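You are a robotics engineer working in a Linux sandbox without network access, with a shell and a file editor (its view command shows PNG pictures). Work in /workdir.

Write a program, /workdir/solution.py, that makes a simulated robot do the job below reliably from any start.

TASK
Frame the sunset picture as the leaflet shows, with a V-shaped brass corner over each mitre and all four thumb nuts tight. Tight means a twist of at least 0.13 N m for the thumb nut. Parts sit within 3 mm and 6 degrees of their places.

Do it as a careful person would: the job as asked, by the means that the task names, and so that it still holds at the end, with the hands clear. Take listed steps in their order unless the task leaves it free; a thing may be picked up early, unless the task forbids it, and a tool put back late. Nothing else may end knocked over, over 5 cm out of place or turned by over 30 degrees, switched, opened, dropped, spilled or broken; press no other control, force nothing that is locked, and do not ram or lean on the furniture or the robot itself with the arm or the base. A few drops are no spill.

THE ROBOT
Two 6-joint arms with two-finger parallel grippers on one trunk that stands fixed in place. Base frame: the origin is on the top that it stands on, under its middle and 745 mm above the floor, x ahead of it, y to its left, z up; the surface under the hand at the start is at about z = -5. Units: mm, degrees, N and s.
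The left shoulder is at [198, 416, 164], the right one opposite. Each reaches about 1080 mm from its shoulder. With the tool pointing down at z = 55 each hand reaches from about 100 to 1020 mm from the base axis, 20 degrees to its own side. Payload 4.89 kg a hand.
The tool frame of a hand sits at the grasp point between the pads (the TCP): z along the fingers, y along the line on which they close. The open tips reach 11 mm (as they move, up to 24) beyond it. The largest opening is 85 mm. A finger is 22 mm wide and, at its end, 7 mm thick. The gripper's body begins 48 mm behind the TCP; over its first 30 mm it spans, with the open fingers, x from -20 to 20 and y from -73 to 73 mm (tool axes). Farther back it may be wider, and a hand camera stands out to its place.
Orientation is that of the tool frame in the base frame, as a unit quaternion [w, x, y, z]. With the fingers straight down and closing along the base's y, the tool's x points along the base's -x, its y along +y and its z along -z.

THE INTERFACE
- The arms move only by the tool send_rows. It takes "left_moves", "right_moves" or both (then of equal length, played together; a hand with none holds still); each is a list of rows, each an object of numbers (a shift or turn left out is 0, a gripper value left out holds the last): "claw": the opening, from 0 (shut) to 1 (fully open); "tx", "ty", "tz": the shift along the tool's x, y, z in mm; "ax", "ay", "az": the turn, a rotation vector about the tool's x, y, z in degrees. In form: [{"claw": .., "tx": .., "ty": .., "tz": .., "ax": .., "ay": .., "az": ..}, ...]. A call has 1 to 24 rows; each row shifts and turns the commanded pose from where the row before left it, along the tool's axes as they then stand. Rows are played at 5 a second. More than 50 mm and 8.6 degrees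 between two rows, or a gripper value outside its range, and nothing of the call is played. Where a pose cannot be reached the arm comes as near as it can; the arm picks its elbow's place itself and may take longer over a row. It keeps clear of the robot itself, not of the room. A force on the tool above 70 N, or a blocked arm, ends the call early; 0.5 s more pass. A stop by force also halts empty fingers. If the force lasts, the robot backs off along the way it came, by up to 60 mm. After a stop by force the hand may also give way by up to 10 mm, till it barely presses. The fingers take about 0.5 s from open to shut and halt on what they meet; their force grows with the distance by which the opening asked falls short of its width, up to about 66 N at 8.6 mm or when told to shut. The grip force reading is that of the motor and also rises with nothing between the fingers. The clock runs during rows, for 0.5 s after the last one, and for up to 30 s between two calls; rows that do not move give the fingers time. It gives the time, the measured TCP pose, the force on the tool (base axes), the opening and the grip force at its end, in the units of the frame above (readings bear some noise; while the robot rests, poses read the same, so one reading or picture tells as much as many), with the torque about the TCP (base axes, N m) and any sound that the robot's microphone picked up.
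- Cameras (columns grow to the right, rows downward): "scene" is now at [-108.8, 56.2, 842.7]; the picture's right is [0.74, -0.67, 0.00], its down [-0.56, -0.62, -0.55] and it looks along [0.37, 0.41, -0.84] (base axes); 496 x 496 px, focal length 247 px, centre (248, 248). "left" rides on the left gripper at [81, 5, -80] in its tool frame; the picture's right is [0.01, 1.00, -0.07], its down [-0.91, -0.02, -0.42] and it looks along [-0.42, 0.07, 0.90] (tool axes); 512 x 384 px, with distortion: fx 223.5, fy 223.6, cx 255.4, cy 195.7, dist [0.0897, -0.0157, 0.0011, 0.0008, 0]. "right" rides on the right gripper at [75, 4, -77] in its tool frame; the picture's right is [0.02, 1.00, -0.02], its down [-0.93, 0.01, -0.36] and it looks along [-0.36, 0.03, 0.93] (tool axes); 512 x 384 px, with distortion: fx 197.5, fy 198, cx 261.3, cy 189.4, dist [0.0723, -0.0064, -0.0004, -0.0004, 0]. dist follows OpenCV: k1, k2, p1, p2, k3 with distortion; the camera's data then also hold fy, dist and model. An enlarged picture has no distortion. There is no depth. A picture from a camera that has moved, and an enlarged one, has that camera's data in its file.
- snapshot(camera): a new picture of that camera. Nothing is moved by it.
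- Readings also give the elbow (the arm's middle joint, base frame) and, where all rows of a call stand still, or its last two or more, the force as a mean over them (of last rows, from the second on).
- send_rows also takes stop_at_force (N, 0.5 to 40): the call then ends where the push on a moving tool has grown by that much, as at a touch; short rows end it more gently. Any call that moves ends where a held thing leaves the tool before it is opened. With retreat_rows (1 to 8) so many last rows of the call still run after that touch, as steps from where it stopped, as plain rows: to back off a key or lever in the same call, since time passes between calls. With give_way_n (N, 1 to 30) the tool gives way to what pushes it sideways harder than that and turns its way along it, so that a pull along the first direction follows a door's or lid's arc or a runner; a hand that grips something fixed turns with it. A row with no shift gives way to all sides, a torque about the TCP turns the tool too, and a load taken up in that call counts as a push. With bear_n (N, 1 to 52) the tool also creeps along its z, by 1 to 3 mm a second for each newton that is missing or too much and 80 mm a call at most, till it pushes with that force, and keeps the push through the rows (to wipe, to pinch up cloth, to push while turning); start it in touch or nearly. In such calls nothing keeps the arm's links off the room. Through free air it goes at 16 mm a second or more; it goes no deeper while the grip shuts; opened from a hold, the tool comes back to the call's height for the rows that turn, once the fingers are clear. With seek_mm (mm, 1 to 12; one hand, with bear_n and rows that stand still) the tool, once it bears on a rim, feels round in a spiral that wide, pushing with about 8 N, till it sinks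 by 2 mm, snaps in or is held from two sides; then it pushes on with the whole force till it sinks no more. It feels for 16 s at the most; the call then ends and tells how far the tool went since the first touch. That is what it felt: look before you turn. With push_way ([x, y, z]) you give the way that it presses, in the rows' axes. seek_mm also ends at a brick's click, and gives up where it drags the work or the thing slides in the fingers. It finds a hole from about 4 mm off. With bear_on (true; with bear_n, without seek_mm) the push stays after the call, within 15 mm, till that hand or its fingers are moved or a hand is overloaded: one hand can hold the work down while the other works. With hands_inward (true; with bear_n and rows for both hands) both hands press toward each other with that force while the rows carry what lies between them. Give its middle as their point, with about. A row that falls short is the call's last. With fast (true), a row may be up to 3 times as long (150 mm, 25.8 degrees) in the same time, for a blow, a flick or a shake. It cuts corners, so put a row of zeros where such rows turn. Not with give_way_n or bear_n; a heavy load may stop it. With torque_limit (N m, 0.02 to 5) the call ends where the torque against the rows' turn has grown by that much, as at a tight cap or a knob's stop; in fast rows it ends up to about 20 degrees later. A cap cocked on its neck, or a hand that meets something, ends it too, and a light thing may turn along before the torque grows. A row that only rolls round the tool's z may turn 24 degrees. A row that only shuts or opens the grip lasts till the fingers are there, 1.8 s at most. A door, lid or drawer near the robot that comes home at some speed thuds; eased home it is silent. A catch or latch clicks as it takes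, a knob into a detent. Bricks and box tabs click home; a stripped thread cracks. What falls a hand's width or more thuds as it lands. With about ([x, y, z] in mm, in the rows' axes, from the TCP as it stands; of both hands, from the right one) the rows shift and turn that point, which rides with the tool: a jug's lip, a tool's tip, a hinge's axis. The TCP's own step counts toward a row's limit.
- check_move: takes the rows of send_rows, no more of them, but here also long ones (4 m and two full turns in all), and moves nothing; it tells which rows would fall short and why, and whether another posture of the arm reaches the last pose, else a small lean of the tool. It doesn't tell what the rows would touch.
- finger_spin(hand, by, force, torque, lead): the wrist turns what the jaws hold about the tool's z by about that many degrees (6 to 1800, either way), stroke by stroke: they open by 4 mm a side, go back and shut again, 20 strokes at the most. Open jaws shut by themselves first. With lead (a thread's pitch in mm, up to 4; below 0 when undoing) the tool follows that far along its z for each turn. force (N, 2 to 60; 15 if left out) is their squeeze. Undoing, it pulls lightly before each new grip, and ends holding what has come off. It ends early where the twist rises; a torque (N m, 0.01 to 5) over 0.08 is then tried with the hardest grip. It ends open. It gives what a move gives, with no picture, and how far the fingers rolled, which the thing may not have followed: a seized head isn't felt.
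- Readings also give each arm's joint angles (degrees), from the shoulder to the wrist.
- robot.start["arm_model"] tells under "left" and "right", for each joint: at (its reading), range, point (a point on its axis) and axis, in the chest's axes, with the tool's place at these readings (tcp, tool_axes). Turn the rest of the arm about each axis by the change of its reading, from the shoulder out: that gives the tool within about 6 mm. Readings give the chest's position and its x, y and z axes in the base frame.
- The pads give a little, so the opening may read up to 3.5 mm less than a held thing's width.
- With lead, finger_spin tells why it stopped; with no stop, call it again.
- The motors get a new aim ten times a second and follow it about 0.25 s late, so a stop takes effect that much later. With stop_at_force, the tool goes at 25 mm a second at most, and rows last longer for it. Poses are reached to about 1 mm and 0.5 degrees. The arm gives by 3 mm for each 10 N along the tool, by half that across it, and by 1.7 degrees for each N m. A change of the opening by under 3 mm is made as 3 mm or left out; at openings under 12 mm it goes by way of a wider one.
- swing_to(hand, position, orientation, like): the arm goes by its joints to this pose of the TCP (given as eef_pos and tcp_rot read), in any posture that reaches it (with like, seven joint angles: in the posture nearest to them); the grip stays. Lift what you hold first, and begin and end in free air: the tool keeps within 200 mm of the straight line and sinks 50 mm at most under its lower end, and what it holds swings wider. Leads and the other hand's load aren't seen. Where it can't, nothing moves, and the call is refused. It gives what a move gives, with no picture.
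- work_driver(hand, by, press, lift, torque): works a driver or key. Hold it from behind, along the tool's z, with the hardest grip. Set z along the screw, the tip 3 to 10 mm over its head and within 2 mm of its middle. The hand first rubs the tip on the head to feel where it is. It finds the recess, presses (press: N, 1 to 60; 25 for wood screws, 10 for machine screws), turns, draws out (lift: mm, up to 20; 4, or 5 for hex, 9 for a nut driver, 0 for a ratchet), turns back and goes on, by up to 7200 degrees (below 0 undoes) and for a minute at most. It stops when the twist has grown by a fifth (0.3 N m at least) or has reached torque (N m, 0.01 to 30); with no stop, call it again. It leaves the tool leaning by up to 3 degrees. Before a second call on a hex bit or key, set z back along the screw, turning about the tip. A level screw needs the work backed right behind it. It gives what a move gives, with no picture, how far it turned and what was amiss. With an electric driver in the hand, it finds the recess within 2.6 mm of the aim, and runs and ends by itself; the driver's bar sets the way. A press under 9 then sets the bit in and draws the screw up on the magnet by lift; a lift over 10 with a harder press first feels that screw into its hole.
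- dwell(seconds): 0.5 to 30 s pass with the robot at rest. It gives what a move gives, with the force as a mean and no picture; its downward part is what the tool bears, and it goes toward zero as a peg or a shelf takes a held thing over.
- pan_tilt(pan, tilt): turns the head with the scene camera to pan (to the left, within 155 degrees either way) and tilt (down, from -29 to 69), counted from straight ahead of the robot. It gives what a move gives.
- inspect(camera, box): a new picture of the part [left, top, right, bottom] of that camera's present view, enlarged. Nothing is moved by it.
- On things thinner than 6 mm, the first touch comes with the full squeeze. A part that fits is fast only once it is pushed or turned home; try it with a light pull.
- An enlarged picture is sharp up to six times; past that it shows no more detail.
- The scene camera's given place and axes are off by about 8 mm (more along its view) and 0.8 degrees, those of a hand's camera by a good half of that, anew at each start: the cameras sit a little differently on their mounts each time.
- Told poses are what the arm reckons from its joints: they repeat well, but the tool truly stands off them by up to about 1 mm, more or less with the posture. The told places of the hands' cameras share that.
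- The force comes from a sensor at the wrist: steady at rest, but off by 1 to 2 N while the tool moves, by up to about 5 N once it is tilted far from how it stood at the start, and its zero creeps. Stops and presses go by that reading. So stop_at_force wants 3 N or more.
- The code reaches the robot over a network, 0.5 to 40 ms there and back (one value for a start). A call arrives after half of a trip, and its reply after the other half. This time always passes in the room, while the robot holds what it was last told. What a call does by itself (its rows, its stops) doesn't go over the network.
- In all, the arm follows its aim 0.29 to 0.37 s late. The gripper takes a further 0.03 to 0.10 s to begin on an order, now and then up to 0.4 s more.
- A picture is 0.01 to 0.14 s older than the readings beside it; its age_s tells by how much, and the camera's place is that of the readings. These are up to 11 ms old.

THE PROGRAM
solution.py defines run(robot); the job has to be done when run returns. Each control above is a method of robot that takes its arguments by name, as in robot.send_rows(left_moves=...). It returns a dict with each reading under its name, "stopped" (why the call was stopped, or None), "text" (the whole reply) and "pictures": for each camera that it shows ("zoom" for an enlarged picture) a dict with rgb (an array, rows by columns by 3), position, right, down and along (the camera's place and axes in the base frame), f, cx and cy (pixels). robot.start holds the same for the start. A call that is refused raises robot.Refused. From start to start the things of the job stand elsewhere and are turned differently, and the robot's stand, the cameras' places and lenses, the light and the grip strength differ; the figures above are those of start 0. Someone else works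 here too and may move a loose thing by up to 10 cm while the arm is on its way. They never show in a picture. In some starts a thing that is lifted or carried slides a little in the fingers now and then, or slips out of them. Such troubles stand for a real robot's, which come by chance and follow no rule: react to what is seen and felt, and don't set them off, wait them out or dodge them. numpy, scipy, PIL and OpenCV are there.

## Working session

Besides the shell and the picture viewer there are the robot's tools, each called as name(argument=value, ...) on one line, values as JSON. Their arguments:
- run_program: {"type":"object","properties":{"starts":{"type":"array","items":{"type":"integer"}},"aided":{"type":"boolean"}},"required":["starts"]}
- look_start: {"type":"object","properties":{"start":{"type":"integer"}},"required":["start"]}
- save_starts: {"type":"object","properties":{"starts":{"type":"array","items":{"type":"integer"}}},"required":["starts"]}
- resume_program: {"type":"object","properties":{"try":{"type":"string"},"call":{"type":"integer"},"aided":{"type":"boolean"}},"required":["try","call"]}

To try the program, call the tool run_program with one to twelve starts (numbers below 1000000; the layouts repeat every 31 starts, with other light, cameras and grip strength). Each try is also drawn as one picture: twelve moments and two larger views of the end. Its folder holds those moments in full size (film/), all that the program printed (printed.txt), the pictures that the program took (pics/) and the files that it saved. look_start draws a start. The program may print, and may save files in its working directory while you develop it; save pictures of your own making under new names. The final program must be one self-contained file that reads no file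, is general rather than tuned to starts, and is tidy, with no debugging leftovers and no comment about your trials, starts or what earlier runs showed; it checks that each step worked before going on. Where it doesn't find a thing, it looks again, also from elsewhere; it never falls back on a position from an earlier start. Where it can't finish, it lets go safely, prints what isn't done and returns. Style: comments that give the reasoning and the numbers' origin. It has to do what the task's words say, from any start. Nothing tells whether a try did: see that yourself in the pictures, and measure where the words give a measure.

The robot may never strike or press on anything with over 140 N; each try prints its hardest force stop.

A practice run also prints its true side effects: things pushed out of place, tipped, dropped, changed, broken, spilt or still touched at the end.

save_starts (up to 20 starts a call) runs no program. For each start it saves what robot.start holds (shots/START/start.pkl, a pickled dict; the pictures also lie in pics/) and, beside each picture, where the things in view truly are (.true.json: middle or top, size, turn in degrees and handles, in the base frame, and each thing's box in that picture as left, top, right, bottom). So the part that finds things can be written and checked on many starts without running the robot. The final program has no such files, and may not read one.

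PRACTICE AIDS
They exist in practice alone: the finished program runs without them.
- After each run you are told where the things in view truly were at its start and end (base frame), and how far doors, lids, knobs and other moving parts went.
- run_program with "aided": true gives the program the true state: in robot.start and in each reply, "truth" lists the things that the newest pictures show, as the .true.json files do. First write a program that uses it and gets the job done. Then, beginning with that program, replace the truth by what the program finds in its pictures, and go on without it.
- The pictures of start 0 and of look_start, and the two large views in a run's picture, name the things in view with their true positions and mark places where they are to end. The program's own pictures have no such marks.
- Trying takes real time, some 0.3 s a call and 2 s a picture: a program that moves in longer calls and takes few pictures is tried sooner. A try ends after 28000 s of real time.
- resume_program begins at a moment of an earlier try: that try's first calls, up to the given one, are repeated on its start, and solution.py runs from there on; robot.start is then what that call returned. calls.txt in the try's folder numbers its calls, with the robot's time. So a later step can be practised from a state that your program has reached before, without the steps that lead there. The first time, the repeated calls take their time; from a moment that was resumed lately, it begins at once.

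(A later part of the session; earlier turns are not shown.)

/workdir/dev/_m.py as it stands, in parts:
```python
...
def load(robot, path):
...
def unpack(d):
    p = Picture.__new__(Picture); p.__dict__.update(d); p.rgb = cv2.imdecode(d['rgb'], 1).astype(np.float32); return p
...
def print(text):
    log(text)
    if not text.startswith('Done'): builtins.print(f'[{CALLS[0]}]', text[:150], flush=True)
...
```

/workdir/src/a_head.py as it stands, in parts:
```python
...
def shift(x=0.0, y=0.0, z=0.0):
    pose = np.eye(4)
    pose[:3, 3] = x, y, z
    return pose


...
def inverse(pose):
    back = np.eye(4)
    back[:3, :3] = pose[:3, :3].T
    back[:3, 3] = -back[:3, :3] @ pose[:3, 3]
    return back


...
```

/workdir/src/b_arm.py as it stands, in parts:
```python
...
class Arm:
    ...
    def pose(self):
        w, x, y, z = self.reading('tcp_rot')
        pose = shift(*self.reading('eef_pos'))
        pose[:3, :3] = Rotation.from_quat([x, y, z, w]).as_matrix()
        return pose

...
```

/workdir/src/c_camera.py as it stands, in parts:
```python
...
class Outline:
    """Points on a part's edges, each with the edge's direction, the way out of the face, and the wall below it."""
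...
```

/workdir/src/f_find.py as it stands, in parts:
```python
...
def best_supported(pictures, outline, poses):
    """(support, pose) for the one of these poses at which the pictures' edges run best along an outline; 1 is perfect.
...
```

```bash
cd /workdir && cat > dev/t127.py <<'E'
exec(open('/workdir/dev/off.py').read())
t0=time.time()
for f in sorted(glob.glob('runs/0[4-6]*/fits.pkl'))[::-1][int(sys.argv[1])::2]:
    if time.time()-t0>55: break
    try: fits=pickle.load(open(f,'rb'))['fits']
    except Exception: continue
    out=[]
    for x in fits:
        if tuple(x['reaches'])!=(3,1.5,1) or x['spread'][0]!=2: continue
        o=Outline(*x['outline']); ext=np.ptp(o.points,axis=0)
        if ext[0]<100: continue
        pics=[unpack(p) for p in x['pictures']]; pose,share=x['result']
        o=o[::2]
        here=best_supported(pics,o,[pose])[0]
        s,p=best_supported(pics,o,[pose@shift(*d*way) for way in np.eye(3)[:2] for d in np.r_[-100:-7,8:101]])
        out.append(f"{'C' if ext[1]>100 else 'r'}{s-here:+.2f}"+(f"<{x['call']} {here:.2f} {share:.2f} {(inverse(pose)@p)[:2,3].round()}>" if s-here>-0.02 else ''))
    builtins.print(f[5:-9],' '.join(out),flush=True)
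E
(timeout 90 python3 dev/t127.py 0 > /tmp/a0 2>&1 & timeout 90 python3 dev/t127.py 1 > /tmp/a1 2>&1; wait); cat /tmp/a0 /tmp/a1
```

```text
069_start471 C-0.06 C-0.09 C-0.34 C-0.30 r-0.37 r-0.28 r+0.09<278 0.02 0.06 [ 0. 49.]> r-0.44 r-0.44 r-0.42 r-0.47 r-0.43 r-0.46 r-0.47 r-0.53 r-0.43 r-0.52
069_start465 C-0.17 C-0.16 C-0.35 C-0.27 r-0.49 r-0.43 r-0.36 r-0.35 r-0.52 r-0.52 r-0.45 r-0.50
069_start458 C+0.18<145 0.14 0.65 [-53.   0.]> C+0.10<148 0.15 0.77 [57. -0.]> C-0.12 C-0.09 C-0.21 C-0.12 r-0.39 r-0.41 r-0.44 r-0.44
066_start477 C-0.04 C-0.05 C-0.28 C-0.18
066_start105 C-0.08 C-0.11 C-0.29 C-0.29
065_start477 
065_start43 C-0.03 C-0.03 C-0.27 C-0.16 r-0.34 r-0.33 r+0.15<370 0.00 0.12 [  0. -46.]> r-0.35 r-0.34 r-0.47 r-0.51 r-0.47 r-0.54
065_start105 C-0.07 C-0.11 C-0.29 C-0.30 r-0.44 r-0.34 r-0.45 r-0.36 r+0.07<410 0.00 0.06 [  0. -45.]> r-0.46 r-0.53 r-0.45 r-0.51
064_start511 C-0.21 C-0.14 C-0.30 C-0.26
064_start446 
064_start338 C-0.18 C-0.12 C-0.29 C-0.30
064_start12 
063_start477 C-0.06 C-0.07 C-0.27 C-0.18
063_start43 C-0.03 C-0.01<122 0.24 0.85 [48.  0.]> C-0.27 C-0.13
062_start477 
062_start449 C-0.12 C-0.09 C-0.36 C-0.32 r-0.41 r-0.45 r-0.42 r-0.45 r-0.43 r-0.46 r-0.38 r-0.45 r-0.43 r-0.50 r-0.45 r-0.51 r-0.46 r-0.50
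060_start519 C-0.20 C-0.08 C-0.28 C-0.21
060_start517 C-0.20 C-0.14 C+0.11<170 0.00 0.09 [ 0. 80.]> C-0.29 C-0.28
060_start515 C-0.02<258 0.38 0.82 [-12.  -0.]> C-0.08 C-0.32 C-0.24
060_start511 
059_start515 C-0.02 C-0.10 C-0.33 C-0.24
059_start513 C-0.15 C-0.15 C-0.30 C-0.23
059_start511 
059_start507 C-0.16 C-0.07 C-0.30 C-0.23
058_start440 
055_start429 r-0.49 r+0.11<314 0.00 0.16 [  0. -85.]> r-0.52 r-0.55
054_start432 C-0.18 C-0.07 C-0.34 C-0.29 r-0.45 r-0.39 r-0.34 r-0.29 r-0.49 r+0.08<293 0.00 0.05 [0. 8.]> r-0.49 r-0.52 r-0.52 r-0.49
054_start430 C+0.04<134 0.34 0.87 [52.  0.]> C+0.07<137 0.15 0.82 [50.  0.]> C-0.23 C+0.03<173 0.32 1.00 [28.  0.]> r-0.39 r-0.34 r-0.36 r-0.37 r-0.53 r-0.55 r-0.52 r-0.52
054_start428 C-0.15 C-0.12 C-0.31 C-0.26 r-0.48 r-0.53 r-0.48 r-0.53 r-0.47 r-0.54 r-0.48 r-0.54 r-0.45 r-0.46
054_start426 C+0.01<134 0.37 0.94 [-37.   0.]> C+0.07<137 0.22 0.92 [-37.   0.]> C-0.27 C-0.20 C-0.29 C-0.21 C-0.30 C-0.23 r-0.48 r-0.51 r-0.48 r-0.52 r-0.43 r-0.49 r-0.37 r-0.37 r-0.47 r-0.50 r-0.50 r-0.55
054_start420 C-0.15 C-0.14 C-0.33 C-0.26 r-0.46 r-0.46 r+0.06<258 0.02 0.15 [ -0. -36.]> r-0.47 r-0.46 r-0.47 r-0.51 r-0.45 r-0.50
053_start432 
053_start430 
053_start428 
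053_start426 
053_start420 
052_start424 C-0.21 C-0.14 C-0.35 C-0.29 r-0.36 r-0.44 r-0.41 r-0.46 r-0.46 r-0.54 r-0.49 r-0.54
052_start422 C-0.09 C-0.03 C-0.33 C-0.20 C-0.32 C-0.21 r-0.50 r-0.43 r-0.47 r-0.41 r-0.55 r-0.57 r-0.52 r-0.49
052_start420 
052_start418 C-0.03 C+0.09<138 0.24 0.83 [11.  0.]> C-0.29 C-0.28 r-0.36 r-0.34 r-0.41 r-0.40 r-0.47 r-0.49 r-0.46 r-0.46
052_start409 C-0.09 C-0.07 C-0.33 C-0.28 r-0.41 r-0.35 r-0.46 r-0.34 r-0.43 r-0.49 r-0.44 r-0.50
051_start416 C-0.10 C-0.07 C-0.08 C-0.06 C-0.31 C-0.26 r-0.46 r-0.34 r-0.50 r-0.32 r-0.52 r-0.48 r-0.54 r-0.27
051_start413 
051_start411 C-0.05 C+0.06<131 0.23 0.83 [15.  0.]> C-0.27 C-0.09 r-0.37 r-0.32 r-0.47 r-0.41 r-0.53 r-0.54 r-0.51 r-0.52
051_start409 
051_start407 C-0.22 C-0.16 C-0.34 C-0.29 r-0.40 r-0.40 r-0.41 r+0.07<259 0.05 0.15 [67.  0.]> r-0.40 r-0.45 r-0.46 r-0.47 r-0.42 r-0.42
050_start402 C-0.21 C+0.24<129 0.24 0.58 [ 0. 12.]> C+0.31<129 0.19 0.51 [ -0. -12.]> C+0.21<129 0.29 0.69 [12.  0.]> C+0.11<129 0.17 0.46 [ 0. 12.]> C+0.13<129 0.15 0.41 [  0. -12.]> C+0.29<129 0.21 0.71 [-8.  0.]> C+0.12<129 0.12 0.41 [-8.  0.]> C+0.14<129 0.07 0.35 [  0. -12.]> C-0.17 C+0.22<132 0.22 0.76 [ 0. 12.]> C+0.25<132 0.19 0.60 [  0. -12.]> C+0.19<132 0.25 0.71 [12.  0.]> C+0.08<132 0.15 0.60 [ 0. 12.]> C+0.09<132 0.15 0.48 [ -0. -12.]> C+0.28<132 0.17 0.72 [-9.  0.]> C+0.11<132 0.11 0.59 [-10.   0.]> C+0.14<132 0.06 0.42 [-9.  0.]> C-0.26 C-0.26
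050_start400 C-0.20 C+0.32<150 0.29 0.62 [ 0. 11.]> C+0.34<150 0.27 0.60 [  0. -12.]> C+0.27<150 0.34 0.70 [11.  0.]> C+0.14<150 0.19 0.33 [ 0. 11.]> C+0.13<150 0.21 0.34 [ -0. -11.]> C+0.18<150 0.43 0.71 [-12.   0.]> C+0.18<150 0.24 0.41 [-0. 11.]> C+0.22<150 0.21 0.40 [  0. -12.]> C-0.13 C+0.28<153 0.20 0.67 [-0. 11.]> C+0.27<153 0.21 0.73 [  0. -12.]> C+0.26<153 0.22 0.74 [11. -0.]> C+0.12<153 0.10 0.37 [-0. 12.]> C+0.08<153 0.14 0.51 [ -0. -12.]> C+0.11<153 0.35 0.67 [-12.   0.]> C+0.19<153 0.16 0.47 [ 0. 12.]> C+0.16<153 0.19 0.55 [  0. -12.]> C-0.27 C-0.32
050_start385 C-0.12 C+0.19<124 0.27 0.69 [-0. 12.]> C+0.28<124 0.18 0.46 [ -0. -12.]> C+0.17<124 0.28 0.63 [10. -0.]> C+0.09<124 0.20 0.53 [ 0. 12.]> C+0.16<124 0.14 0.28 [ -0. -12.]> C+0.24<124 0.21 0.66 [-12.   0.]> C+0.12<124 0.15 0.53 [-12.   0.]> C+0.13<124 0.08 0.32 [  0. -12.]> C-0.16 C+0.19<127 0.25 0.79 [-0. 11.]> C+0.24<127 0.21 0.59 [  0. -12.]> C+0.23<127 0.21 0.66 [9. 0.]> C+0.15<127 0.10 0.51 [8. 0.]> C+0.11<127 0.10 0.31 [  0. -12.]> C+0.20<127 0.24 0.70 [-12.   0.]> C+0.07<127 0.17 0.56 [-12.   0.]> C+0.11<127 0.13 0.44 [  0. -12.]> C-0.33 C-0.29 C-0.36 C-0.29
050_start372 C-0.11 C+0.26<116 0.19 0.52 [ 0. 13.]> C+0.11<116 0.35 0.70 [  0. -13.]> C+0.19<116 0.26 0.86 [12.  0.]> C+0.11<116 0.14 0.43 [-0. 13.]> C+0.15<116 0.21 0.63 [12.  0.]> C+0.20<116 0.24 0.73 [-13.   0.]> C+0.11<116 0.13 0.43 [-0. 13.]> C+0.15<116 0.19 0.55 [-13.   0.]> C+0.00<119 0.20 0.87 [59.  0.]> C+0.12<119 0.08 0.54 [ 0. 13.]> C+0.05<119 0.15 0.73 [ -0. -13.]> C+0.05<119 0.16 0.80 [69.  0.]> C+0.09<119 0.04 0.52 [ 0. 13.]> C+0.06<119 0.09 0.71 [75.  0.]> C+0.07<119 0.14 0.68 [-9.  0.]> C+0.09<119 0.05 0.37 [ 0. 13.]> C+0.07<119 0.09 0.57 [56.  0.]> C-0.26 C-0.10 C-0.24 C-0.09 C-0.24 C-0.08
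049_start385 C-0.12 C+0.18<136 0.28 0.67 [ 0. 12.]> C+0.29<136 0.17 0.52 [  0. -12.]> C+0.16<136 0.30 0.66 [11.  0.]> C+0.10<136 0.20 0.46 [ 0. 11.]> C+0.16<136 0.13 0.28 [  0. -12.]> C+0.25<136 0.21 0.62 [-12.   0.]> C+0.13<136 0.14 0.46 [-12.   0.]> C+0.13<136 0.08 0.33 [ -0. -12.]> C-0.15 C+0.19<139 0.25 0.80 [ 0. 11.]> C+0.24<139 0.20 0.60 [  0. -12.]> C+0.23<139 0.21 0.64 [9. 0.]> C+0.15<139 0.10 0.47 [9. 0.]> C+0.11<139 0.09 0.29 [  0. -12.]> C+0.20<139 0.24 0.72 [-12.   0.]> C+0.08<139 0.16 0.62 [-12.   0.]> C+0.11<139 0.12 0.42 [  0. -12.]> C-0.14 C+0.33<183 0.28 0.54 [ 0. 12.]> C+0.14<183 0.47 0.77 [  0. -12.]> C+0.32<183 0.28 0.52 [8. 0.]> C+0.16<183 0.12 0.30 [ 0. 13.]> C+0.23<183 0.23 0.56 [8. 0.]> C+0.31<183 0.30 0.62 [-12.   0.]> C+0.11<183 0.18 0.42 [ 0. 12.]> C+0.24<183 0.22 0.65 [-12.  -0.]> C-0.14 C+0.28<186 0.26 0.53 [ 0. 12.]> C+0.18<186 0.36 0.66 [  0. -10.]> C+0.23<186 0.25 0.55 [8. 0.]> C+0.13<186 0.13 0.36 [8. 0.]> C+0.18<186 0.16 0.46 [8. 0.]> C+0.26<186 0.28 0.65 [-12.   0.]> C+0.12<186 0.17 0.42 [-0. 13.]> C+0.20<186 0.18 0.57 [-12.  -0.]> C-0.31 C-0.30 r-0.44 r-0.31 r-0.45 r-0.50 r-0.50 r-0.53 r-0.47 r-0.53 r-0.41 r-0.42
049_start375 C-0.16 C+0.16<141 0.36 0.70 [-0. 11.]> C+0.27<141 0.24 0.62 [  0. -12.]> C+0.19<141 0.31 0.90 [12.  0.]> C+0.10<141 0.24 0.61 [12.  0.]> C+0.12<141 0.18 0.47 [  0. -12.]> C+0.23<141 0.27 0.74 [-11.   0.]> C+0.12<141 0.23 0.54 [-12.   0.]> C+0.09<141 0.17 0.46 [  0. -11.]> C-0.11 C+0.12<144 0.27 0.69 [-0. 11.]> C+0.23<144 0.16 0.65 [  0. -12.]> C+0.18<144 0.21 0.80 [12. -0.]> C+0.11<144 0.16 0.49 [12. -0.]> C+0.10<144 0.11 0.44 [  0. -12.]> C+0.17<144 0.20 0.69 [-12.   0.]> C+0.12<144 0.15 0.48 [-11.   0.]> C+0.07<144 0.12 0.51 [ -0. -12.]> C-0.34 C-0.29 C-0.35 C-0.29 C-0.34 C-0.29 r-0.40 r-0.39 r-0.38 r-0.40 r-0.48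 r-0.54 r-0.47 r-0.48
049_start373 C+0.16<143 0.00 0.06 [ 0. 31.]> C+0.27<143 0.00 0.05 [ 0. 41.]> C+0.14<143 0.07 0.27 [ 0. 19.]> C+0.30<143 0.00 0.17 [ 0. 30.]> C+0.30<143 0.00 0.16 [-0. 39.]> C+0.18<143 0.12 0.41 [ 0. 18.]> C+0.17<143 0.00 0.04 [ 0. 32.]> C+0.24<143 0.00 0.04 [ 0. 40.]> C+0.13<143 0.10 0.28 [ 0. 18.]> C-0.20 C+0.27<156 0.26 0.48 [ 0. 12.]> C+0.31<156 0.21 0.52 [  0. -11.]> C+0.20<156 0.32 0.62 [12.  0.]> C+0.12<156 0.20 0.44 [ 0. 12.]> C+0.18<156 0.14 0.49 [  0. -11.]> C+0.24<156 0.29 0.49 [-11.   0.]> C+0.14<156 0.10 0.30 [-8.  0.]> C+0.15<156 0.14 0.35 [  0. -11.]> C-0.16 C+0.20<159 0.26 0.52 [-0. 12.]> C+0.26<159 0.20 0.55 [  0. -11.]> C+0.16<159 0.28 0.61 [12.  0.]> C+0.08<159 0.20 0.52 [ 0. 12.]> C+0.12<159 0.16 0.51 [ -0. -11.]> C+0.29<159 0.16 0.44 [-8. -0.]> C+0.16<159 0.10 0.30 [-8. -0.]> C+0.14<159 0.06 0.32 [-8.  0.]> C-0.33 C-0.29 r-0.49 r-0.52 r-0.52 r-0.53 r-0.47 r-0.54 r-0.51 r-0.51
049_start371 C-0.17 C+0.23<142 0.25 0.57 [ 0. 12.]> C+0.28<142 0.21 0.53 [  0. -11.]> C+0.18<142 0.32 0.67 [12.  0.]> C+0.12<142 0.19 0.44 [ 0. 11.]> C+0.14<142 0.17 0.42 [  0. -12.]> C+0.26<142 0.23 0.66 [-8. -0.]> C+0.11<142 0.14 0.37 [-8.  0.]> C+0.14<142 0.09 0.36 [ -0. -12.]> C-0.11 C+0.18<145 0.23 0.69 [ 0. 12.]> C+0.23<145 0.18 0.59 [  0. -12.]> C+0.17<145 0.24 0.57 [12.  0.]> C+0.07<145 0.17 0.52 [ 0. 12.]> C+0.11<145 0.13 0.42 [ -0. -12.]> C+0.24<145 0.18 0.57 [-10.   0.]> C+0.08<145 0.14 0.47 [-10.  -0.]> C+0.12<145 0.06 0.37 [-8. -0.]> C-0.32 C-0.27 r-0.49 r-0.39 r-0.48 r-0.38 r-0.49 r-0.54 r-0.50 r-0.49
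049_start369 C-0.20 C+0.33<141 0.21 0.68 [ 0. 11.]> C+0.34<141 0.20 0.60 [ -0. -12.]> C+0.28<141 0.26 0.69 [12.  0.]> C+0.15<141 0.08 0.42 [ 0. 11.]> C+0.12<141 0.14 0.33 [  0. -12.]> C+0.17<141 0.35 0.70 [-12.   0.]> C+0.19<141 0.16 0.49 [ 0. 11.]> C+0.20<141 0.15 0.38 [  0. -12.]> C-0.11 C+0.17<144 0.22 0.65 [ 0. 11.]> C+0.22<144 0.17 0.58 [  0. -11.]> C+0.22<144 0.15 0.70 [10.  0.]> C+0.12<144 0.10 0.38 [10.  0.]> C+0.08<144 0.07 0.21 [  0. -11.]> C+0.07<144 0.29 0.73 [-12.   0.]> C+0.11<144 0.19 0.54 [ 0. 11.]> C+0.15<144 0.15 0.46 [  0. -11.]> C+0.06<176 0.00 0.19 [  0. -83.]> C-0.29 C-0.26 r-0.46 r-0.47 r-0.39 r-0.33 r-0.47 r-0.50 r-0.45 r-0.49
046_start368 C-0.07 C+0.25<133 0.20 0.59 [ 0. 13.]> C+0.26<133 0.20 0.57 [ -0. -13.]> C+0.18<133 0.26 0.83 [13.  0.]> C+0.12<133 0.15 0.50 [-0. 13.]> C+0.12<133 0.14 0.52 [ -0. -13.]> C+0.22<133 0.23 0.66 [-13.   0.]> C+0.14<133 0.09 0.38 [ 0. 13.]> C+0.10<133 0.13 0.46 [  0. -13.]> C-0.04 C+0.18<136 0.15 0.66 [ 0. 13.]> C+0.20<136 0.13 0.65 [ -0. -13.]> C+0.17<136 0.16 0.84 [12.  0.]> C+0.10<136 0.04 0.52 [-0. 13.]> C+0.09<136 0.06 0.59 [  0. -13.]> C+0.17<136 0.15 0.67 [-9. -0.]> C+0.08<136 0.07 0.44 [ 0. 13.]> C+0.07<136 0.08 0.46 [ -0. -13.]> C-0.26 C-0.19 r-0.35 r-0.35 r-0.40 r-0.37 r-0.38 r-0.38 r-0.40 r-0.38 r-0.47 r-0.45 r-0.47 r-0.44
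046_start366 C-0.19 C+0.25<134 0.32 0.58 [-0. 12.]> C+0.34<134 0.23 0.59 [  0. -12.]> C+0.21<134 0.35 0.80 [12. -0.]> C+0.11<134 0.25 0.46 [-0. 12.]> C+0.18<134 0.18 0.44 [  0. -12.]> C+0.28<134 0.28 0.71 [-12.  -0.]> C+0.12<134 0.20 0.44 [-12.   0.]> C+0.14<134 0.14 0.46 [  0. -12.]> C-0.10 C+0.18<137 0.25 0.73 [ 0. 12.]> C+0.25<137 0.17 0.53 [ -0. -12.]> C+0.19<137 0.22 0.89 [12.  0.]> C+0.08<137 0.16 0.64 [12. -0.]> C+0.11<137 0.08 0.47 [ -0. -12.]> C+0.19<137 0.23 0.73 [-12.   0.]> C+0.08<137 0.17 0.54 [-12.  -0.]> C+0.11<137 0.12 0.38 [  0. -12.]> C-0.30 C-0.08 r-0.44 r-0.43 r-0.41 r-0.43 r-0.54 r-0.56 r-0.47 r-0.42
046_start364 C+0.02<127 0.34 0.89 [-36.   0.]> C+0.15<127 0.18 0.51 [ 0. 11.]> C+0.15<127 0.17 0.38 [  0. -12.]> C+0.07<127 0.28 0.82 [-25.  -0.]> C+0.10<127 0.18 0.52 [ 0. 11.]> C+0.11<127 0.16 0.42 [  0. -12.]> C+0.12<127 0.23 0.86 [-48.   0.]> C+0.12<127 0.10 0.50 [ 0. 12.]> C+0.11<127 0.11 0.40 [ -0. -11.]> C+0.08<130 0.20 0.78 [-37.   0.]> C+0.08<130 0.12 0.52 [-39.   0.]> C+0.08<130 0.06 0.17 [  0. -11.]> C+0.11<130 0.17 0.72 [-27.  -0.]> C+0.08<130 0.12 0.51 [-27.   0.]> C+0.08<130 0.03 0.20 [60.  0.]> C+0.12<130 0.16 0.73 [-49.  -0.]> C+0.11<130 0.09 0.48 [-50.   0.]> C+0.08<130 0.05 0.20 [ -0. -11.]> C-0.30 C-0.22 r-0.47 r-0.39 r-0.46 r-0.34 r-0.50 r-0.53 r-0.48 r-0.50
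046_start362 C-0.17 C+0.17<220 0.32 0.63 [ 0. 12.]> C+0.30<220 0.19 0.56 [  0. -12.]> C+0.15<220 0.32 0.75 [12.  0.]> C+0.06<220 0.27 0.53 [ 0. 12.]> C+0.19<220 0.13 0.46 [ -0. -12.]> C+0.24<220 0.24 0.68 [-9.  0.]> C+0.14<220 0.17 0.42 [-10.   0.]> C+0.14<220 0.10 0.33 [  0. -12.]> C-0.13 C+0.13<223 0.27 0.81 [ 0. 12.]> C+0.23<223 0.18 0.64 [  0. -12.]> C+0.14<223 0.26 0.76 [12.  0.]> C+0.08<223 0.19 0.63 [ 0. 12.]> C+0.12<223 0.14 0.47 [  0. -12.]> C+0.20<223 0.20 0.71 [-10.   0.]> C+0.14<223 0.13 0.52 [-10.   0.]> C+0.12<223 0.08 0.32 [  0. -12.]> C-0.34 C+0.05<268 0.00 0.12 [  0. -88.]> C-0.20 C-0.25 r-0.35 r-0.42 r-0.49 r-0.55 r-0.44 r-0.48 r-0.52 r-0.54
045_start340 C-0.06 C+0.12<128 0.28 0.54 [ 0. 12.]> C+0.21<128 0.20 0.39 [  0. -12.]> C+0.08<128 0.33 0.70 [12.  0.]> C+0.08<128 0.24 0.48 [ 0. 12.]> C+0.15<128 0.17 0.34 [  0. -12.]> C+0.14<128 0.27 0.80 [-11.   0.]> C+0.12<128 0.17 0.53 [-11.   0.]> C+0.14<128 0.13 0.37 [  0. -12.]> C+0.03<131 0.25 0.83 [-34.  -0.]> C+0.09<131 0.15 0.60 [ 0. 12.]> C+0.11<131 0.13 0.39 [  0. -12.]> C+0.09<131 0.18 0.79 [-25.   0.]> C+0.07<131 0.11 0.59 [ 0. 11.]> C+0.10<131 0.09 0.39 [67.  0.]> C+0.07<131 0.20 0.77 [-45.   0.]> C+0.08<131 0.11 0.57 [-0. 11.]> C+0.08<131 0.12 0.38 [  0. -12.]> C-0.31 C-0.26 r-0.42 r-0.48 r-0.45 r-0.48 r-0.42 r-0.51 r-0.41 r-0.49
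045_start338 C-0.17 C+0.29<133 0.26 0.64 [ 0. 11.]> C+0.29<133 0.27 0.65 [ -0. -12.]> C+0.27<133 0.29 0.71 [11.  0.]> C+0.11<133 0.17 0.38 [ 0. 11.]> C+0.08<133 0.21 0.43 [ -0. -12.]> C+0.15<133 0.40 0.73 [-12.   0.]> C+0.17<133 0.23 0.45 [ 0. 11.]> C+0.17<133 0.23 0.48 [ -0. -12.]> C-0.11 C+0.24<136 0.19 0.79 [ 0. 11.]> C+0.24<136 0.19 0.69 [  0. -12.]> C+0.23<136 0.17 0.72 [8. 0.]> C+0.12<136 0.07 0.52 [ 0. 11.]> C+0.10<136 0.09 0.41 [24. -0.]> C+0.09<136 0.32 0.75 [-12.   0.]> C+0.17<136 0.15 0.62 [ 0. 11.]> C+0.14<136 0.18 0.53 [ -0. -12.]> C-0.27 C-0.31 r-0.45 r-0.49 r-0.49 r-0.51 r-0.48 r-0.51 r-0.48 r-0.54
045_start336 C-0.18 C+0.30<176 0.27 0.61 [ 0. 11.]> C+0.31<176 0.26 0.59 [  0. -12.]> C+0.23<176 0.32 0.79 [11.  0.]> C+0.12<176 0.19 0.43 [ 0. 11.]> C+0.13<176 0.19 0.46 [  0. -12.]> C+0.26<176 0.27 0.68 [-12.   0.]> C+0.09<176 0.18 0.46 [-0. 11.]> C+0.10<176 0.17 0.45 [  0. -12.]> C-0.11 C+0.22<179 0.20 0.73 [ 0. 11.]> C+0.25<179 0.19 0.75 [  0. -12.]> C+0.17<179 0.21 0.87 [12.  0.]> C+0.07<179 0.13 0.63 [ 0. 12.]> C+0.08<179 0.12 0.62 [  0. -12.]> C+0.19<179 0.21 0.70 [-12.   0.]> C+0.07<179 0.12 0.55 [ 0. 12.]> C+0.09<179 0.12 0.55 [  0. -12.]> C-0.29 C-0.26 r-0.46 r-0.39 r-0.45 r-0.42 r-0.50 r-0.52 r-0.48 r-0.50
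045_start334 C-0.16 C+0.32<187 0.19 0.57 [ 0. 13.]> C+0.42<187 0.08 0.32 [  0. -10.]> C+0.31<187 0.18 0.64 [ 9. -0.]> C+0.14<187 0.05 0.39 [8. 0.]> C+0.16<187 0.00 0.19 [  0. -12.]> C+0.23<187 0.27 0.68 [-9.  0.]> C+0.15<187 0.12 0.40 [ 0. 13.]> C+0.29<187 0.04 0.27 [  0. -10.]> C-0.12 C+0.22<190 0.17 0.69 [ 0. 13.]> C+0.23<190 0.17 0.73 [  0. -13.]> C+0.26<190 0.13 0.71 [9. 0.]> C+0.08<190 0.09 0.59 [12. -0.]> C+0.12<190 0.05 0.57 [9. 0.]> C+0.12<190 0.27 0.89 [-13.  -0.]> C+0.14<190 0.14 0.68 [ 0. 13.]> C+0.13<190 0.14 0.76 [  0. -13.]> C-0.21 C-0.15
045_start332 
044_start340 C-0.03 C+0.12<131 0.26 0.41 [-0. 11.]> C+0.19<131 0.19 0.39 [ -0. -12.]> C+0.05<131 0.33 0.70 [11.  0.]> C+0.09<131 0.24 0.36 [ 0. 11.]> C+0.15<131 0.17 0.34 [  0. -12.]> C+0.13<131 0.26 0.76 [-11.   0.]> C+0.11<131 0.15 0.37 [-11.   0.]> C+0.13<131 0.13 0.40 [  0. -12.]> C+0.01<134 0.24 0.82 [56.  0.]> C+0.08<134 0.14 0.51 [ 0. 11.]> C+0.10<134 0.13 0.37 [  0. -12.]> C+0.08<134 0.17 0.79 [66.  0.]> C+0.08<134 0.12 0.52 [ 0. 11.]> C+0.11<134 0.08 0.42 [67. -0.]> C+0.06<134 0.20 0.77 [45.  0.]> C+0.09<134 0.12 0.40 [ 0. 11.]> C+0.08<134 0.12 0.40 [ -0. -12.]> C-0.29 C-0.26
< truncated lines 66-138 >
...5 0.59 [11. -0.]> C+0.13<145 0.18 0.50 [ -0. -12.]> C+0.22<145 0.26 0.73 [-11.   0.]> C+0.14<145 0.21 0.51 [-12.  -0.]> C+0.10<145 0.16 0.49 [ -0. -12.]> C-0.11 C+0.11<148 0.28 0.68 [-0. 11.]> C+0.24<148 0.15 0.66 [ -0. -12.]> C+0.17<148 0.20 0.72 [12.  0.]> C+0.11<148 0.16 0.47 [12.  0.]> C+0.11<148 0.10 0.48 [  0. -12.]> C+0.16<148 0.21 0.66 [-11.   0.]> C+0.11<148 0.17 0.50 [-12.   0.]> C+0.09<148 0.12 0.54 [  0. -12.]> C-0.34 C-0.25
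049_start391 C+0.11<139 0.28 0.55 [ 0. 12.]> C+0.28<139 0.11 0.32 [ 0. 21.]> C-0.03 C+0.04<139 0.29 0.50 [ 0. 13.]> C+0.22<139 0.11 0.28 [ 0. 22.]> C+0.04<139 0.25 0.32 [13.  0.]> C+0.15<139 0.14 0.40 [-24.   0.]> C+0.13<139 0.03 0.16 [ 0. 23.]> C+0.18<139 0.15 0.22 [-12.   0.]> C+0.10<142 0.19 0.72 [ 0. 13.]> C+0.19<142 0.10 0.35 [ 0. 21.]> C-0.02<142 0.21 0.50 [ 0. -9.]> C+0.05<142 0.16 0.63 [ 0. 13.]> C+0.12<142 0.09 0.26 [ 0. 21.]> C+0.02<142 0.18 0.34 [13.  0.]> C+0.09<142 0.10 0.55 [-13.  -0.]> C+0.08<142 0.05 0.28 [ 0. 21.]> C+0.10<142 0.11 0.21 [-13.  -0.]> C+0.13<182 0.18 0.40 [-0. 14.]> C+0.26<182 0.04 0.11 [ 0. 24.]> C+0.06<182 0.19 0.14 [ 9. -0.]> C+0.16<182 0.19 0.40 [-0. 13.]> C+0.18<182 0.09 0.27 [ 0. 22.]> C+0.08<182 0.22 0.24 [22.  0.]> C+0.15<182 0.24 0.61 [ 0. 14.]> C+0.29<182 0.10 0.26 [ 0. 24.]> C+0.03<182 0.25 0.33 [ 0. -8.]> C+0.09<185 0.20 0.86 [-0. 13.]> C+0.21<185 0.08 0.38 [ 0. 23.]> C-0.04 C+0.06<185 0.14 0.67 [12.  0.]> C+0.14<185 0.04 0.23 [ 0. 23.]> C+0.12<185 0.18 0.55 [13.  0.]> C+0.08<185 0.12 0.58 [-13.   0.]> C+0.11<185 0.02 0.14 [ 0. 23.]> C+0.12<185 0.12 0.22 [-13.  -0.]> C-0.08 C+0.26<223 0.27 0.55 [ 0. 13.]> C+0.27<223 0.25 0.44 [  0. -10.]> C+0.08<223 0.44 0.71 [12.  0.]> C+0.20<223 0.25 0.54 [ 0. 13.]> C+0.22<223 0.23 0.47 [  0. -10.]> C+0.27<223 0.17 0.39 [-18.   0.]> C+0.15<223 0.12 0.36 [-13.   0.]> C+0.17<223 0.09 0.16 [-24.   0.]> C-0.05 C+0.17<226 0.16 0.57 [-0. 13.]> C+0.16<226 0.18 0.49 [  0. -11.]> C+0.05<226 0.29 0.80 [13.  0.]> C+0.14<226 0.15 0.55 [-0. 13.]> C+0.11<226 0.17 0.44 [ -0. -11.]> C+0.19<226 0.15 0.62 [-12.   0.]> C+0.06<226 0.10 0.52 [-12.   0.]> C+0.10<226 0.09 0.37 [-12.   0.]> C-0.33 C-0.24
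049_start383 C-0.13 C+0.29<110 0.20 0.53 [ 0. 12.]> C+0.13<110 0.36 0.62 [ -0. -12.]> C+0.21<110 0.28 0.72 [12.  0.]> C+0.13<110 0.15 0.32 [ 0. 12.]> C+0.14<110 0.22 0.47 [12.  0.]> C+0.24<110 0.25 0.58 [-12.   0.]> C+0.12<110 0.13 0.35 [ 0. 12.]> C+0.17<110 0.19 0.40 [-12.   0.]> C-0.07 C+0.19<113 0.12 0.55 [ 0. 12.]> C+0.09<113 0.23 0.64 [  0. -12.]> C+0.14<113 0.18 0.65 [12.  0.]> C+0.09<113 0.09 0.41 [ 0. 12.]> C+0.13<113 0.10 0.50 [10.  0.]> C+0.14<113 0.18 0.52 [-12.  -0.]> C+0.07<113 0.11 0.39 [ 0. 12.]> C+0.08<113 0.14 0.43 [-12.  -0.]> C-0.34 C-0.22 C-0.31 C-0.23 r-0.32 r-0.33 r-0.50 r-0.44 r-0.50 r-0.53 r-0.50 r-0.54 r-0.50 r-0.53 r-0.53 r-0.55
049_start374 C-0.22 C+0.27<142 0.25 0.44 [-0. 12.]> C+0.34<142 0.19 0.48 [  0. -13.]> C+0.28<142 0.24 0.60 [13.  0.]> C+0.10<142 0.15 0.34 [13.  0.]> C+0.14<142 0.11 0.37 [ -0. -13.]> C+0.26<142 0.25 0.58 [-13.   0.]> C+0.11<142 0.15 0.23 [ 0. 12.]> C+0.13<142 0.13 0.31 [ -0. -13.]> C-0.16 C+0.23<145 0.19 0.62 [ 0. 12.]> C+0.26<145 0.16 0.62 [  0. -13.]> C+0.19<145 0.21 0.60 [12. -0.]> C+0.10<145 0.09 0.22 [-0. 12.]> C+0.10<145 0.12 0.41 [ -0. -13.]> C+0.24<145 0.17 0.78 [-11.   0.]> C+0.08<145 0.12 0.29 [ 0. 11.]> C+0.12<145 0.11 0.48 [  0. -13.]> C-0.29 C-0.22 r-0.54 r-0.41 r-0.48 r-0.39 r-0.50 r-0.56 r-0.53 r-0.56
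049_start372 C-0.08 C+0.24<108 0.21 0.53 [ 0. 13.]> C+0.08<108 0.37 0.70 [ -0. -13.]> C+0.20<108 0.24 0.88 [13.  0.]> C+0.08<108 0.16 0.43 [ 0. 13.]> C+0.15<108 0.21 0.63 [13.  0.]> C+0.20<108 0.23 0.72 [-13.   0.]> C+0.08<108 0.14 0.44 [-0. 13.]> C+0.16<108 0.20 0.55 [-13.   0.]> C+0.03<111 0.17 0.84 [62.  0.]> C+0.13<111 0.06 0.46 [-0. 13.]> C+0.05<111 0.12 0.66 [  0. -13.]> C+0.06<111 0.14 0.83 [13.  0.]> C+0.10<111 0.04 0.50 [ 0. 13.]> C+0.08<111 0.07 0.65 [74. -0.]> C+0.06<111 0.14 0.59 [-10.   0.]> C+0.08<111 0.05 0.38 [ 0. 13.]> C+0.07<111 0.08 0.51 [51.  0.]> C-0.26 C-0.10 C-0.11 C+0.04<184 0.32 0.99 [24.  0.]> C-0.07 C+0.06<226 0.31 0.90 [24.  0.]> C-0.08 C+0.05<267 0.32 0.86 [24.  0.]> r-0.33 r-0.33 r-0.32 r-0.30 r-0.50 r-0.53 r-0.51 r-0.53
049_start370 C-0.10 C+0.32<143 0.21 0.54 [ 0. 12.]> C+0.09<143 0.43 0.73 [  0. -12.]> C+0.21<143 0.30 0.74 [12. -0.]> C+0.15<143 0.15 0.35 [ 0. 12.]> C+0.17<143 0.26 0.57 [11.  0.]> C+0.15<143 0.37 0.68 [-12.  -0.]> C+0.20<143 0.17 0.38 [ 0. 12.]> C+0.07<143 0.35 0.54 [-12.   0.]> C-0.08 C+0.20<146 0.16 0.67 [ 0. 12.]> C+0.08<146 0.27 0.72 [ -0. -12.]> C+0.16<146 0.17 0.77 [11. -0.]> C+0.07<146 0.10 0.40 [ 0. 11.]> C+0.13<146 0.13 0.58 [11.  0.]> C+0.10<146 0.25 0.66 [-12.  -0.]> C+0.12<146 0.14 0.45 [ 0. 12.]> C+0.04<146 0.23 0.56 [-12.   0.]> C-0.35 C-0.27 r-0.52 r-0.43 r-0.38 r-0.33 r-0.53 r-0.54 r-0.52 r-0.57
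048_start362 
046_start367 C-0.14 C+0.27<129 0.28 0.67 [ 0. 11.]> C+0.33<129 0.22 0.63 [  0. -12.]> C+0.26<129 0.30 0.70 [10. -0.]> C+0.11<129 0.19 0.45 [ 0. 11.]> C+0.16<129 0.13 0.35 [  0. -12.]> C+0.27<129 0.27 0.70 [-11.  -0.]> C+0.09<129 0.18 0.51 [-11.   0.]> C+0.13<129 0.13 0.44 [  0. -12.]> C-0.06 C+0.25<132 0.18 0.73 [ 0. 11.]> C+0.26<132 0.17 0.75 [  0. -12.]> C+0.21<132 0.20 0.67 [10. -0.]> C+0.13<132 0.04 0.43 [9. 0.]> C+0.12<132 0.07 0.49 [48.  0.]> C+0.20<132 0.22 0.72 [-11.   0.]> C+0.11<132 0.10 0.54 [ 0. 11.]> C+0.10<132 0.12 0.58 [ -0. -12.]> C-0.31 C-0.29 r-0.46 r-0.49 r-0.43 r-0.50 r-0.50 r-0.52 r-0.46 r-0.48
046_start365 C-0.17 C+0.22<129 0.25 0.38 [ 0. 11.]> C+0.28<129 0.19 0.61 [  0. -13.]> C+0.28<129 0.19 0.62 [10. -0.]> C+0.10<129 0.13 0.30 [11.  0.]> C+0.11<129 0.08 0.41 [  0. -13.]> C+0.21<129 0.22 0.66 [-8. -0.]> C+0.11<129 0.12 0.31 [-8. -0.]> C+0.11<129 0.11 0.44 [  0. -13.]> C-0.10 C+0.24<132 0.17 0.62 [ 0. 13.]> C+0.23<132 0.18 0.74 [  0. -13.]> C+0.27<132 0.14 0.67 [9. 0.]> C+0.12<132 0.08 0.28 [68.  0.]> C+0.12<132 0.05 0.52 [8. 0.]> C+0.16<132 0.26 0.79 [-13.   0.]> C+0.07<132 0.17 0.39 [-0. 12.]> C+0.11<132 0.14 0.77 [  0. -13.]> C-0.22 C-0.16 r-0.46 r-0.50 r-0.46 r-0.51 r-0.46 r-0.48 r-0.48 r-0.46
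046_start363 C+0.08<156 0.00 0.08 [  0. -86.]> C+0.07<156 0.00 0.08 [  0. -77.]> C+0.08<156 0.00 0.12 [ -0. -96.]> C+0.08<156 0.00 0.08 [ 0. 57.]> C+0.08<156 0.00 0.10 [ 0. 66.]> C+0.06<156 0.00 0.11 [  0. -97.]> C+0.07<156 0.00 0.10 [  0. -88.]> C+0.08<156 0.00 0.12 [  0. -77.]> C+0.07<156 0.00 0.13 [  0. -99.]> C-0.17 C+0.10<175 0.09 0.31 [-0. 10.]> C+0.16<175 0.21 0.67 [  0. -12.]> C+0.15<175 0.21 0.88 [12.  0.]> C+0.06<175 0.05 0.31 [0. 8.]> C+0.05<175 0.15 0.62 [12.  0.]> C+0.17<175 0.20 0.72 [-12.   0.]> C+0.05<175 0.05 0.25 [0. 9.]> C+0.06<175 0.14 0.54 [-12.   0.]> C-0.02<178 0.18 0.92 [13.  0.]> C+0.07<178 0.04 0.39 [0. 8.]> C+0.06<178 0.11 0.74 [  0. -12.]> C+0.06<178 0.12 0.88 [12.  0.]> C+0.05<178 0.01 0.42 [0. 8.]> C+0.05<178 0.06 0.67 [12.  0.]> C+0.05<178 0.13 0.63 [-8. -0.]> C+0.06<178 0.01 0.30 [ 0. 19.]> C+0.05<178 0.07 0.55 [  0. -12.]> C-0.19 C-0.09 r-0.38 r-0.36 r-0.36 r-0.35 r-0.49 r-0.47 r-0.42 r-0.52
046_start351 C-0.11 C+0.25<128 0.23 0.66 [-0. 11.]> C+0.31<128 0.15 0.60 [  0. -11.]> C+0.26<128 0.21 0.66 [12.  0.]> C+0.09<128 0.13 0.47 [12.  0.]> C+0.16<128 0.06 0.39 [  0. -12.]> C+0.19<128 0.29 0.64 [-11.   0.]> C+0.14<128 0.13 0.29 [ 0. 11.]> C+0.20<128 0.07 0.17 [  0. -10.]> C-0.05 C+0.11<131 0.15 0.52 [ 0. 11.]> C+0.21<131 0.05 0.58 [ 0. -8.]> C+0.14<131 0.11 0.60 [11. -0.]> C+0.08<131 0.07 0.33 [-25.  -0.]> C+0.11<131 0.00 0.38 [ 0. -9.]> C+0.11<131 0.14 0.57 [-11.   0.]> C+0.06<131 0.08 0.23 [-52.   0.]> C+0.09<131 0.01 0.39 [  0. -10.]> C-0.31 C-0.20 C-0.35 C-0.23 r-0.46 r-0.43 r-0.49 r-0.44 r-0.50 r-0.47 r-0.50 r-0.41
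045_start339 C-0.18 C+0.19<153 0.29 0.46 [ 0. 11.]> C+0.26<153 0.24 0.50 [  0. -12.]> C+0.19<153 0.30 0.66 [12. -0.]> C+0.09<153 0.20 0.43 [ 0. 11.]> C+0.12<153 0.18 0.46 [  0. -12.]> C+0.26<153 0.26 0.74 [-10.   0.]> C+0.14<153 0.15 0.37 [-10.   0.]> C+0.11<153 0.16 0.42 [  0. -12.]> C-0.02 C+0.12<156 0.18 0.47 [-0. 11.]> C+0.15<156 0.15 0.48 [  0. -12.]> C+0.05<156 0.26 0.64 [12. -0.]> C+0.09<156 0.16 0.44 [-0. 11.]> C+0.10<156 0.15 0.50 [  0. -12.]> C+0.10<156 0.20 0.74 [-12.   0.]> C+0.11<156 0.07 0.40 [ 0. 11.]> C+0.10<156 0.09 0.46 [  0. -12.]> C-0.36 C-0.28 r-0.38 r-0.40 r-0.33 r-0.36 r-0.48 r-0.51 r-0.55 r-0.55
045_start337 
045_start335 C-0.19 C+0.26<151 0.29 0.68 [ 0. 12.]> C+0.32<151 0.23 0.55 [  0. -12.]> C+0.31<151 0.24 0.74 [12.  0.]> C+0.13<151 0.15 0.53 [12.  0.]> C+0.12<151 0.12 0.39 [  0. -12.]> C+0.19<151 0.36 0.74 [-12.   0.]> C+0.13<151 0.21 0.45 [ 0. 12.]> C+0.16<151 0.19 0.34 [ -0. -12.]> C-0.15 C+0.26<154 0.20 0.71 [ 0. 12.]> C+0.25<154 0.21 0.53 [ -0. -12.]> C+0.21<154 0.22 0.76 [13.  0.]> C+0.10<154 0.13 0.61 [-0. 12.]> C+0.10<154 0.13 0.50 [  0. -12.]> C+0.22<154 0.23 0.76 [-10.   0.]> C+0.15<154 0.08 0.57 [ 0. 12.]> C+0.15<154 0.15 0.35 [  0. -12.]> C-0.25 C-0.21 r-0.51 r-0.58 r-0.52 r-0.56 r-0.51 r-0.55 r-0.49 r-0.57
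045_start333 C+0.08<130 0.25 0.76 [-36.  -0.]> C+0.15<130 0.10 0.48 [ 0. 11.]> C+0.12<130 0.11 0.40 [ -0. -12.]> C+0.13<130 0.20 0.69 [-27.   0.]> C+0.12<130 0.08 0.39 [ 0. 11.]> C+0.10<130 0.08 0.34 [  0. -11.]> C+0.12<130 0.21 0.71 [-47.   0.]> C+0.13<130 0.07 0.48 [ 0. 11.]> C+0.10<130 0.10 0.41 [  0. -11.]> C+0.09<133 0.16 0.69 [-37.  -0.]> C+0.06<133 0.09 0.45 [ 0. 11.]> C+0.08<133 0.04 0.25 [  0. -11.]> C+0.10<133 0.15 0.67 [-29.  -0.]> C+0.06<133 0.08 0.50 [-0. 12.]> C+0.09<133 0.06 0.30 [ -0. -11.]> C+0.10<133 0.13 0.59 [-49.  -0.]> C+0.07<133 0.07 0.41 [-49.   0.]> C+0.08<133 0.05 0.20 [  0. -11.]> C-0.29 C+0.01<168 0.35 1.00 [25.  0.]> r-0.47 r-0.40 r-0.33 r-0.28 r-0.48 r-0.52 r-0.47 r-0.50
045_start331 C-0.15 C+0.14<176 0.35 0.56 [ 0. 12.]> C+0.36<176 0.13 0.35 [ 0. -8.]> C+0.15<176 0.33 0.65 [13. -0.]> C+0.07<176 0.28 0.40 [13.  0.]> C+0.26<176 0.07 0.19 [ 0. -8.]> C+0.17<176 0.32 0.68 [-12.  -0.]> C+0.09<176 0.26 0.38 [-12.   0.]> C+0.19<176 0.07 0.10 [ 0. -9.]> C-0.10 C+0.10<179 0.27 0.71 [ 0. 12.]> C+0.29<179 0.08 0.49 [  0. -10.]> C+0.08<179 0.27 0.68 [13.  0.]> C+0.05<179 0.21 0.50 [13.  0.]> C+0.14<179 0.12 0.33 [ -0. -13.]> C+0.17<179 0.20 0.78 [-11.   0.]> C+0.14<179 0.14 0.56 [-11.   0.]> C+0.11<179 0.05 0.07 [  0. -12.]> C-0.34 C-0.23 r-0.48 r-0.35 r-0.54 r-0.42 r-0.49 r-0.53 r-0.49 r-0.55
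044_start339 C-0.19 C+0.25<148 0.26 0.48 [ 0. 11.]> C+0.25<148 0.27 0.55 [  0. -12.]> C+0.23<148 0.28 0.66 [12.  0.]> C+0.09<148 0.18 0.42 [-0. 11.]> C+0.11<148 0.17 0.45 [  0. -12.]> C+0.25<148 0.29 0.76 [-11.   0.]> C+0.12<148 0.17 0.35 [ 0. 12.]> C+0.11<148 0.19 0.47 [  0. -12.]> C-0.03 C+0.14<151 0.17 0.52 [ 0. 11.]> C+0.12<151 0.18 0.48 [  0. -12.]> C+0.06<151 0.24 0.63 [12.  0.]> C+0.08<151 0.16 0.48 [ 0. 11.]> C+0.08<151 0.16 0.47 [ -0. -12.]> C+0.10<151 0.20 0.69 [-11.   0.]> C+0.10<151 0.10 0.45 [ 0. 11.]> C+0.09<151 0.11 0.43 [ -0. -12.]> C-0.36 C-0.20
044_start337 
044_start335 C-0.19 C+0.25<157 0.22 0.55 [-0. 12.]> C+0.34<157 0.13 0.47 [  0. -13.]> C+0.25<157 0.20 0.62 [11.  0.]> C+0.08<157 0.14 0.50 [11. -0.]> C+0.15<157 0.06 0.44 [ -0. -13.]> C+0.22<157 0.23 0.51 [-12.   0.]> C+0.11<157 0.10 0.36 [-10.   0.]> C+0.18<157 0.06 0.28 [  0. -13.]> C-0.16 C+0.16<160 0.25 0.60 [ 0. 12.]> C+0.24<160 0.17 0.49 [  0. -13.]> C+0.20<160 0.20 0.72 [12.  0.]> C+0.10<160 0.14 0.63 [12.  0.]> C+0.09<160 0.11 0.53 [ -0. -12.]> C+0.23<160 0.16 0.50 [-11.  -0.]> C+0.15<160 0.10 0.43 [-8.  0.]> C+0.13<160 0.04 0.26 [  0. -13.]> C-0.31 C-0.27
044_start333 C+0.11<233 0.24 0.73 [-37.  -0.]> C+0.15<233 0.09 0.42 [ 0. 11.]> C+0.13<233 0.09 0.42 [ -0. -12.]> C+0.16<233 0.19 0.66 [-28.   0.]> C+0.12<233 0.07 0.34 [ 0. 11.]> C+0.12<233 0.06 0.37 [  0. -11.]> C+0.14<233 0.21 0.71 [-48.  -0.]> C+0.13<233 0.07 0.46 [ 0. 11.]> C+0.10<233 0.10 0.45 [  0. -11.]> C+0.08<236 0.16 0.67 [-37.   0.]> C+0.07<236 0.09 0.46 [ 0. 11.]> C+0.09<236 0.05 0.21 [  0. -11.]> C+0.12<236 0.14 0.58 [-26.  -0.]> C+0.05<236 0.10 0.40 [-26.   0.]> C+0.06<236 0.07 0.34 [  0. -12.]> C+0.09<236 0.14 0.63 [-46.   0.]> C+0.08<236 0.07 0.41 [-48.   0.]> C+0.08<236 0.07 0.33 [  0. -11.]> C-0.26 C-0.00<282 0.35 1.00 [25.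  0.]>
044_start331 C-0.14 C+0.14<180 0.36 0.57 [ 0. 12.]> C+0.29<180 0.21 0.51 [  0. -12.]> C+0.16<180 0.32 0.64 [13.  0.]> C+0.07<180 0.28 0.40 [13.  0.]> C+0.17<180 0.15 0.33 [  0. -12.]> C+0.19<180 0.30 0.68 [-11.   0.]> C+0.11<180 0.24 0.43 [-11.   0.]> C+0.15<180 0.16 0.27 [  0. -12.]> C-0.09 C+0.10<183 0.27 0.66 [-0. 12.]> C+0.30<183 0.06 0.38 [ -0. -10.]> C+0.07<183 0.27 0.64 [13.  0.]> C+0.05<183 0.22 0.47 [ 0. 12.]> C+0.24<183 0.03 0.21 [  0. -10.]> C+0.17<183 0.19 0.75 [-11.   0.]> C+0.14<183 0.13 0.46 [-11.   0.]> C+0.18<183 0.00 0.04 [  0. -10.]> C-0.34 C-0.23
043_start329 C+0.15<166 0.26 0.67 [-0. 13.]> C+0.14<169 0.17 0.90 [-0. 13.]>
043_start327 C-0.15 C-0.14 C-0.32 C-0.28 r-0.41 r-0.40 r-0.43 r-0.46 r-0.45 r-0.46 r-0.45 r-0.49
043_start325 C-0.12 C-0.12 C-0.33 C-0.25 r-0.46 r-0.53 r-0.47 r-0.51 r-0.47 r-0.54 r-0.49 r-0.54
043_start323 C+0.29<132 0.26 0.62 [-12.   0.]> C+0.23<135 0.22 0.70 [-12.   0.]> C+0.29<168 0.26 0.64 [-12.   0.]> C+0.21<171 0.24 0.68 [-12.   0.]> C+0.15<203 0.16 0.34 [-16.  -0.]> C+0.14<213 0.15 0.38 [-16.   0.]> C+0.12<223 0.19 0.35 [-16.   0.]> C+0.11<233 0.15 0.35 [-12.   0.]> C+0.27<243 0.22 0.39 [-16.   0.]> C+0.29<253 0.26 0.66 [-12.   0.]> C+0.21<256 0.24 0.68 [-12.   0.]> C-0.34 C-0.29 C-0.35 C-0.28 C-0.35 C-0.28 C-0.34 C-0.29 C-0.35 C-0.29 C-0.33 C-0.28 C-0.33 C-0.28 C-0.34 C-0.28 C-0.34 C-0.29
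043_start320 C-0.17 C-0.17 C-0.30 C-0.25 r-0.40 r-0.42 r-0.46 r-0.41 r-0.36 r-0.44 r-0.50 r-0.50
042_start328 
042_start326 
042_start324 
042_start321 C-0.17 C-0.11 C-0.33 C-0.28
042_start316 
041_start318 C-0.04 C-0.05 C-0.34 C-0.28 r-0.48 r-0.45 r-0.46 r-0.49 r-0.46 r-0.49 r-0.53 r-0.55
041_start316 C-0.17 C-0.12 C-0.31 C-0.23 r-0.44 r-0.49 r-0.34 r-0.48 r-0.48 r-0.49 r-0.48 r-0.56 r-0.45 r-0.53
041_start314 C+0.02<129 0.27 0.98 [12.  0.]> C+0.08<132 0.14 0.98 [18. -0.]> C-0.36 C-0.07 r+0.19<224 0.00 0.04 [0. 9.]> r-0.37 r-0.38 r-0.39 r-0.42 r-0.51 r-0.49 r-0.54 r-0.54
041_start312 C-0.21 C+0.05<136 0.17 0.81 [-58.   0.]> C-0.23 C-0.07 r-0.39 r-0.32 r-0.37 r-0.28 r-0.48 r-0.45 r-0.51 r-0.45
041_start310 C-0.17 C-0.17 C-0.32 C-0.26 r-0.48 r-0.44 r-0.52 r-0.46 r-0.49 r-0.51 r-0.55 r-0.43 r-0.45 r-0.28
040_start189 C-0.20 C-0.11
040_start177 C-0.25 C+0.04<132 0.21 0.96 [51.  0.]> C-0.22 C-0.17 r-0.39 r-0.41 r-0.38 r-0.39 r-0.29 r-0.29 r-0.52 r-0.53 r-0.47 r-0.46 r-0.49 r-0.49
040_start154 C-0.16 C-0.06 C-0.10 C-0.08 C-0.30 C-0.28 r-0.49 r-0.54 r-0.47 r-0.53 r-0.47 r-0.50 r-0.48 r-0.54
040_start137 C-0.15 C-0.16 C-0.33 C-0.27 C-0.34 C-0.26 r-0.31 r-0.27 r-0.25 r-0.22 r-0.49 r-0.51 r-0.53 r-0.54 r-0.45 r-0.47
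040_start130 C-0.15 C-0.17 C-0.30 C-0.26 r-0.42 r-0.42 r-0.44 r-0.48 r-0.40 r-0.39 r-0.43 r-0.47 r-0.42 r-0.50
```

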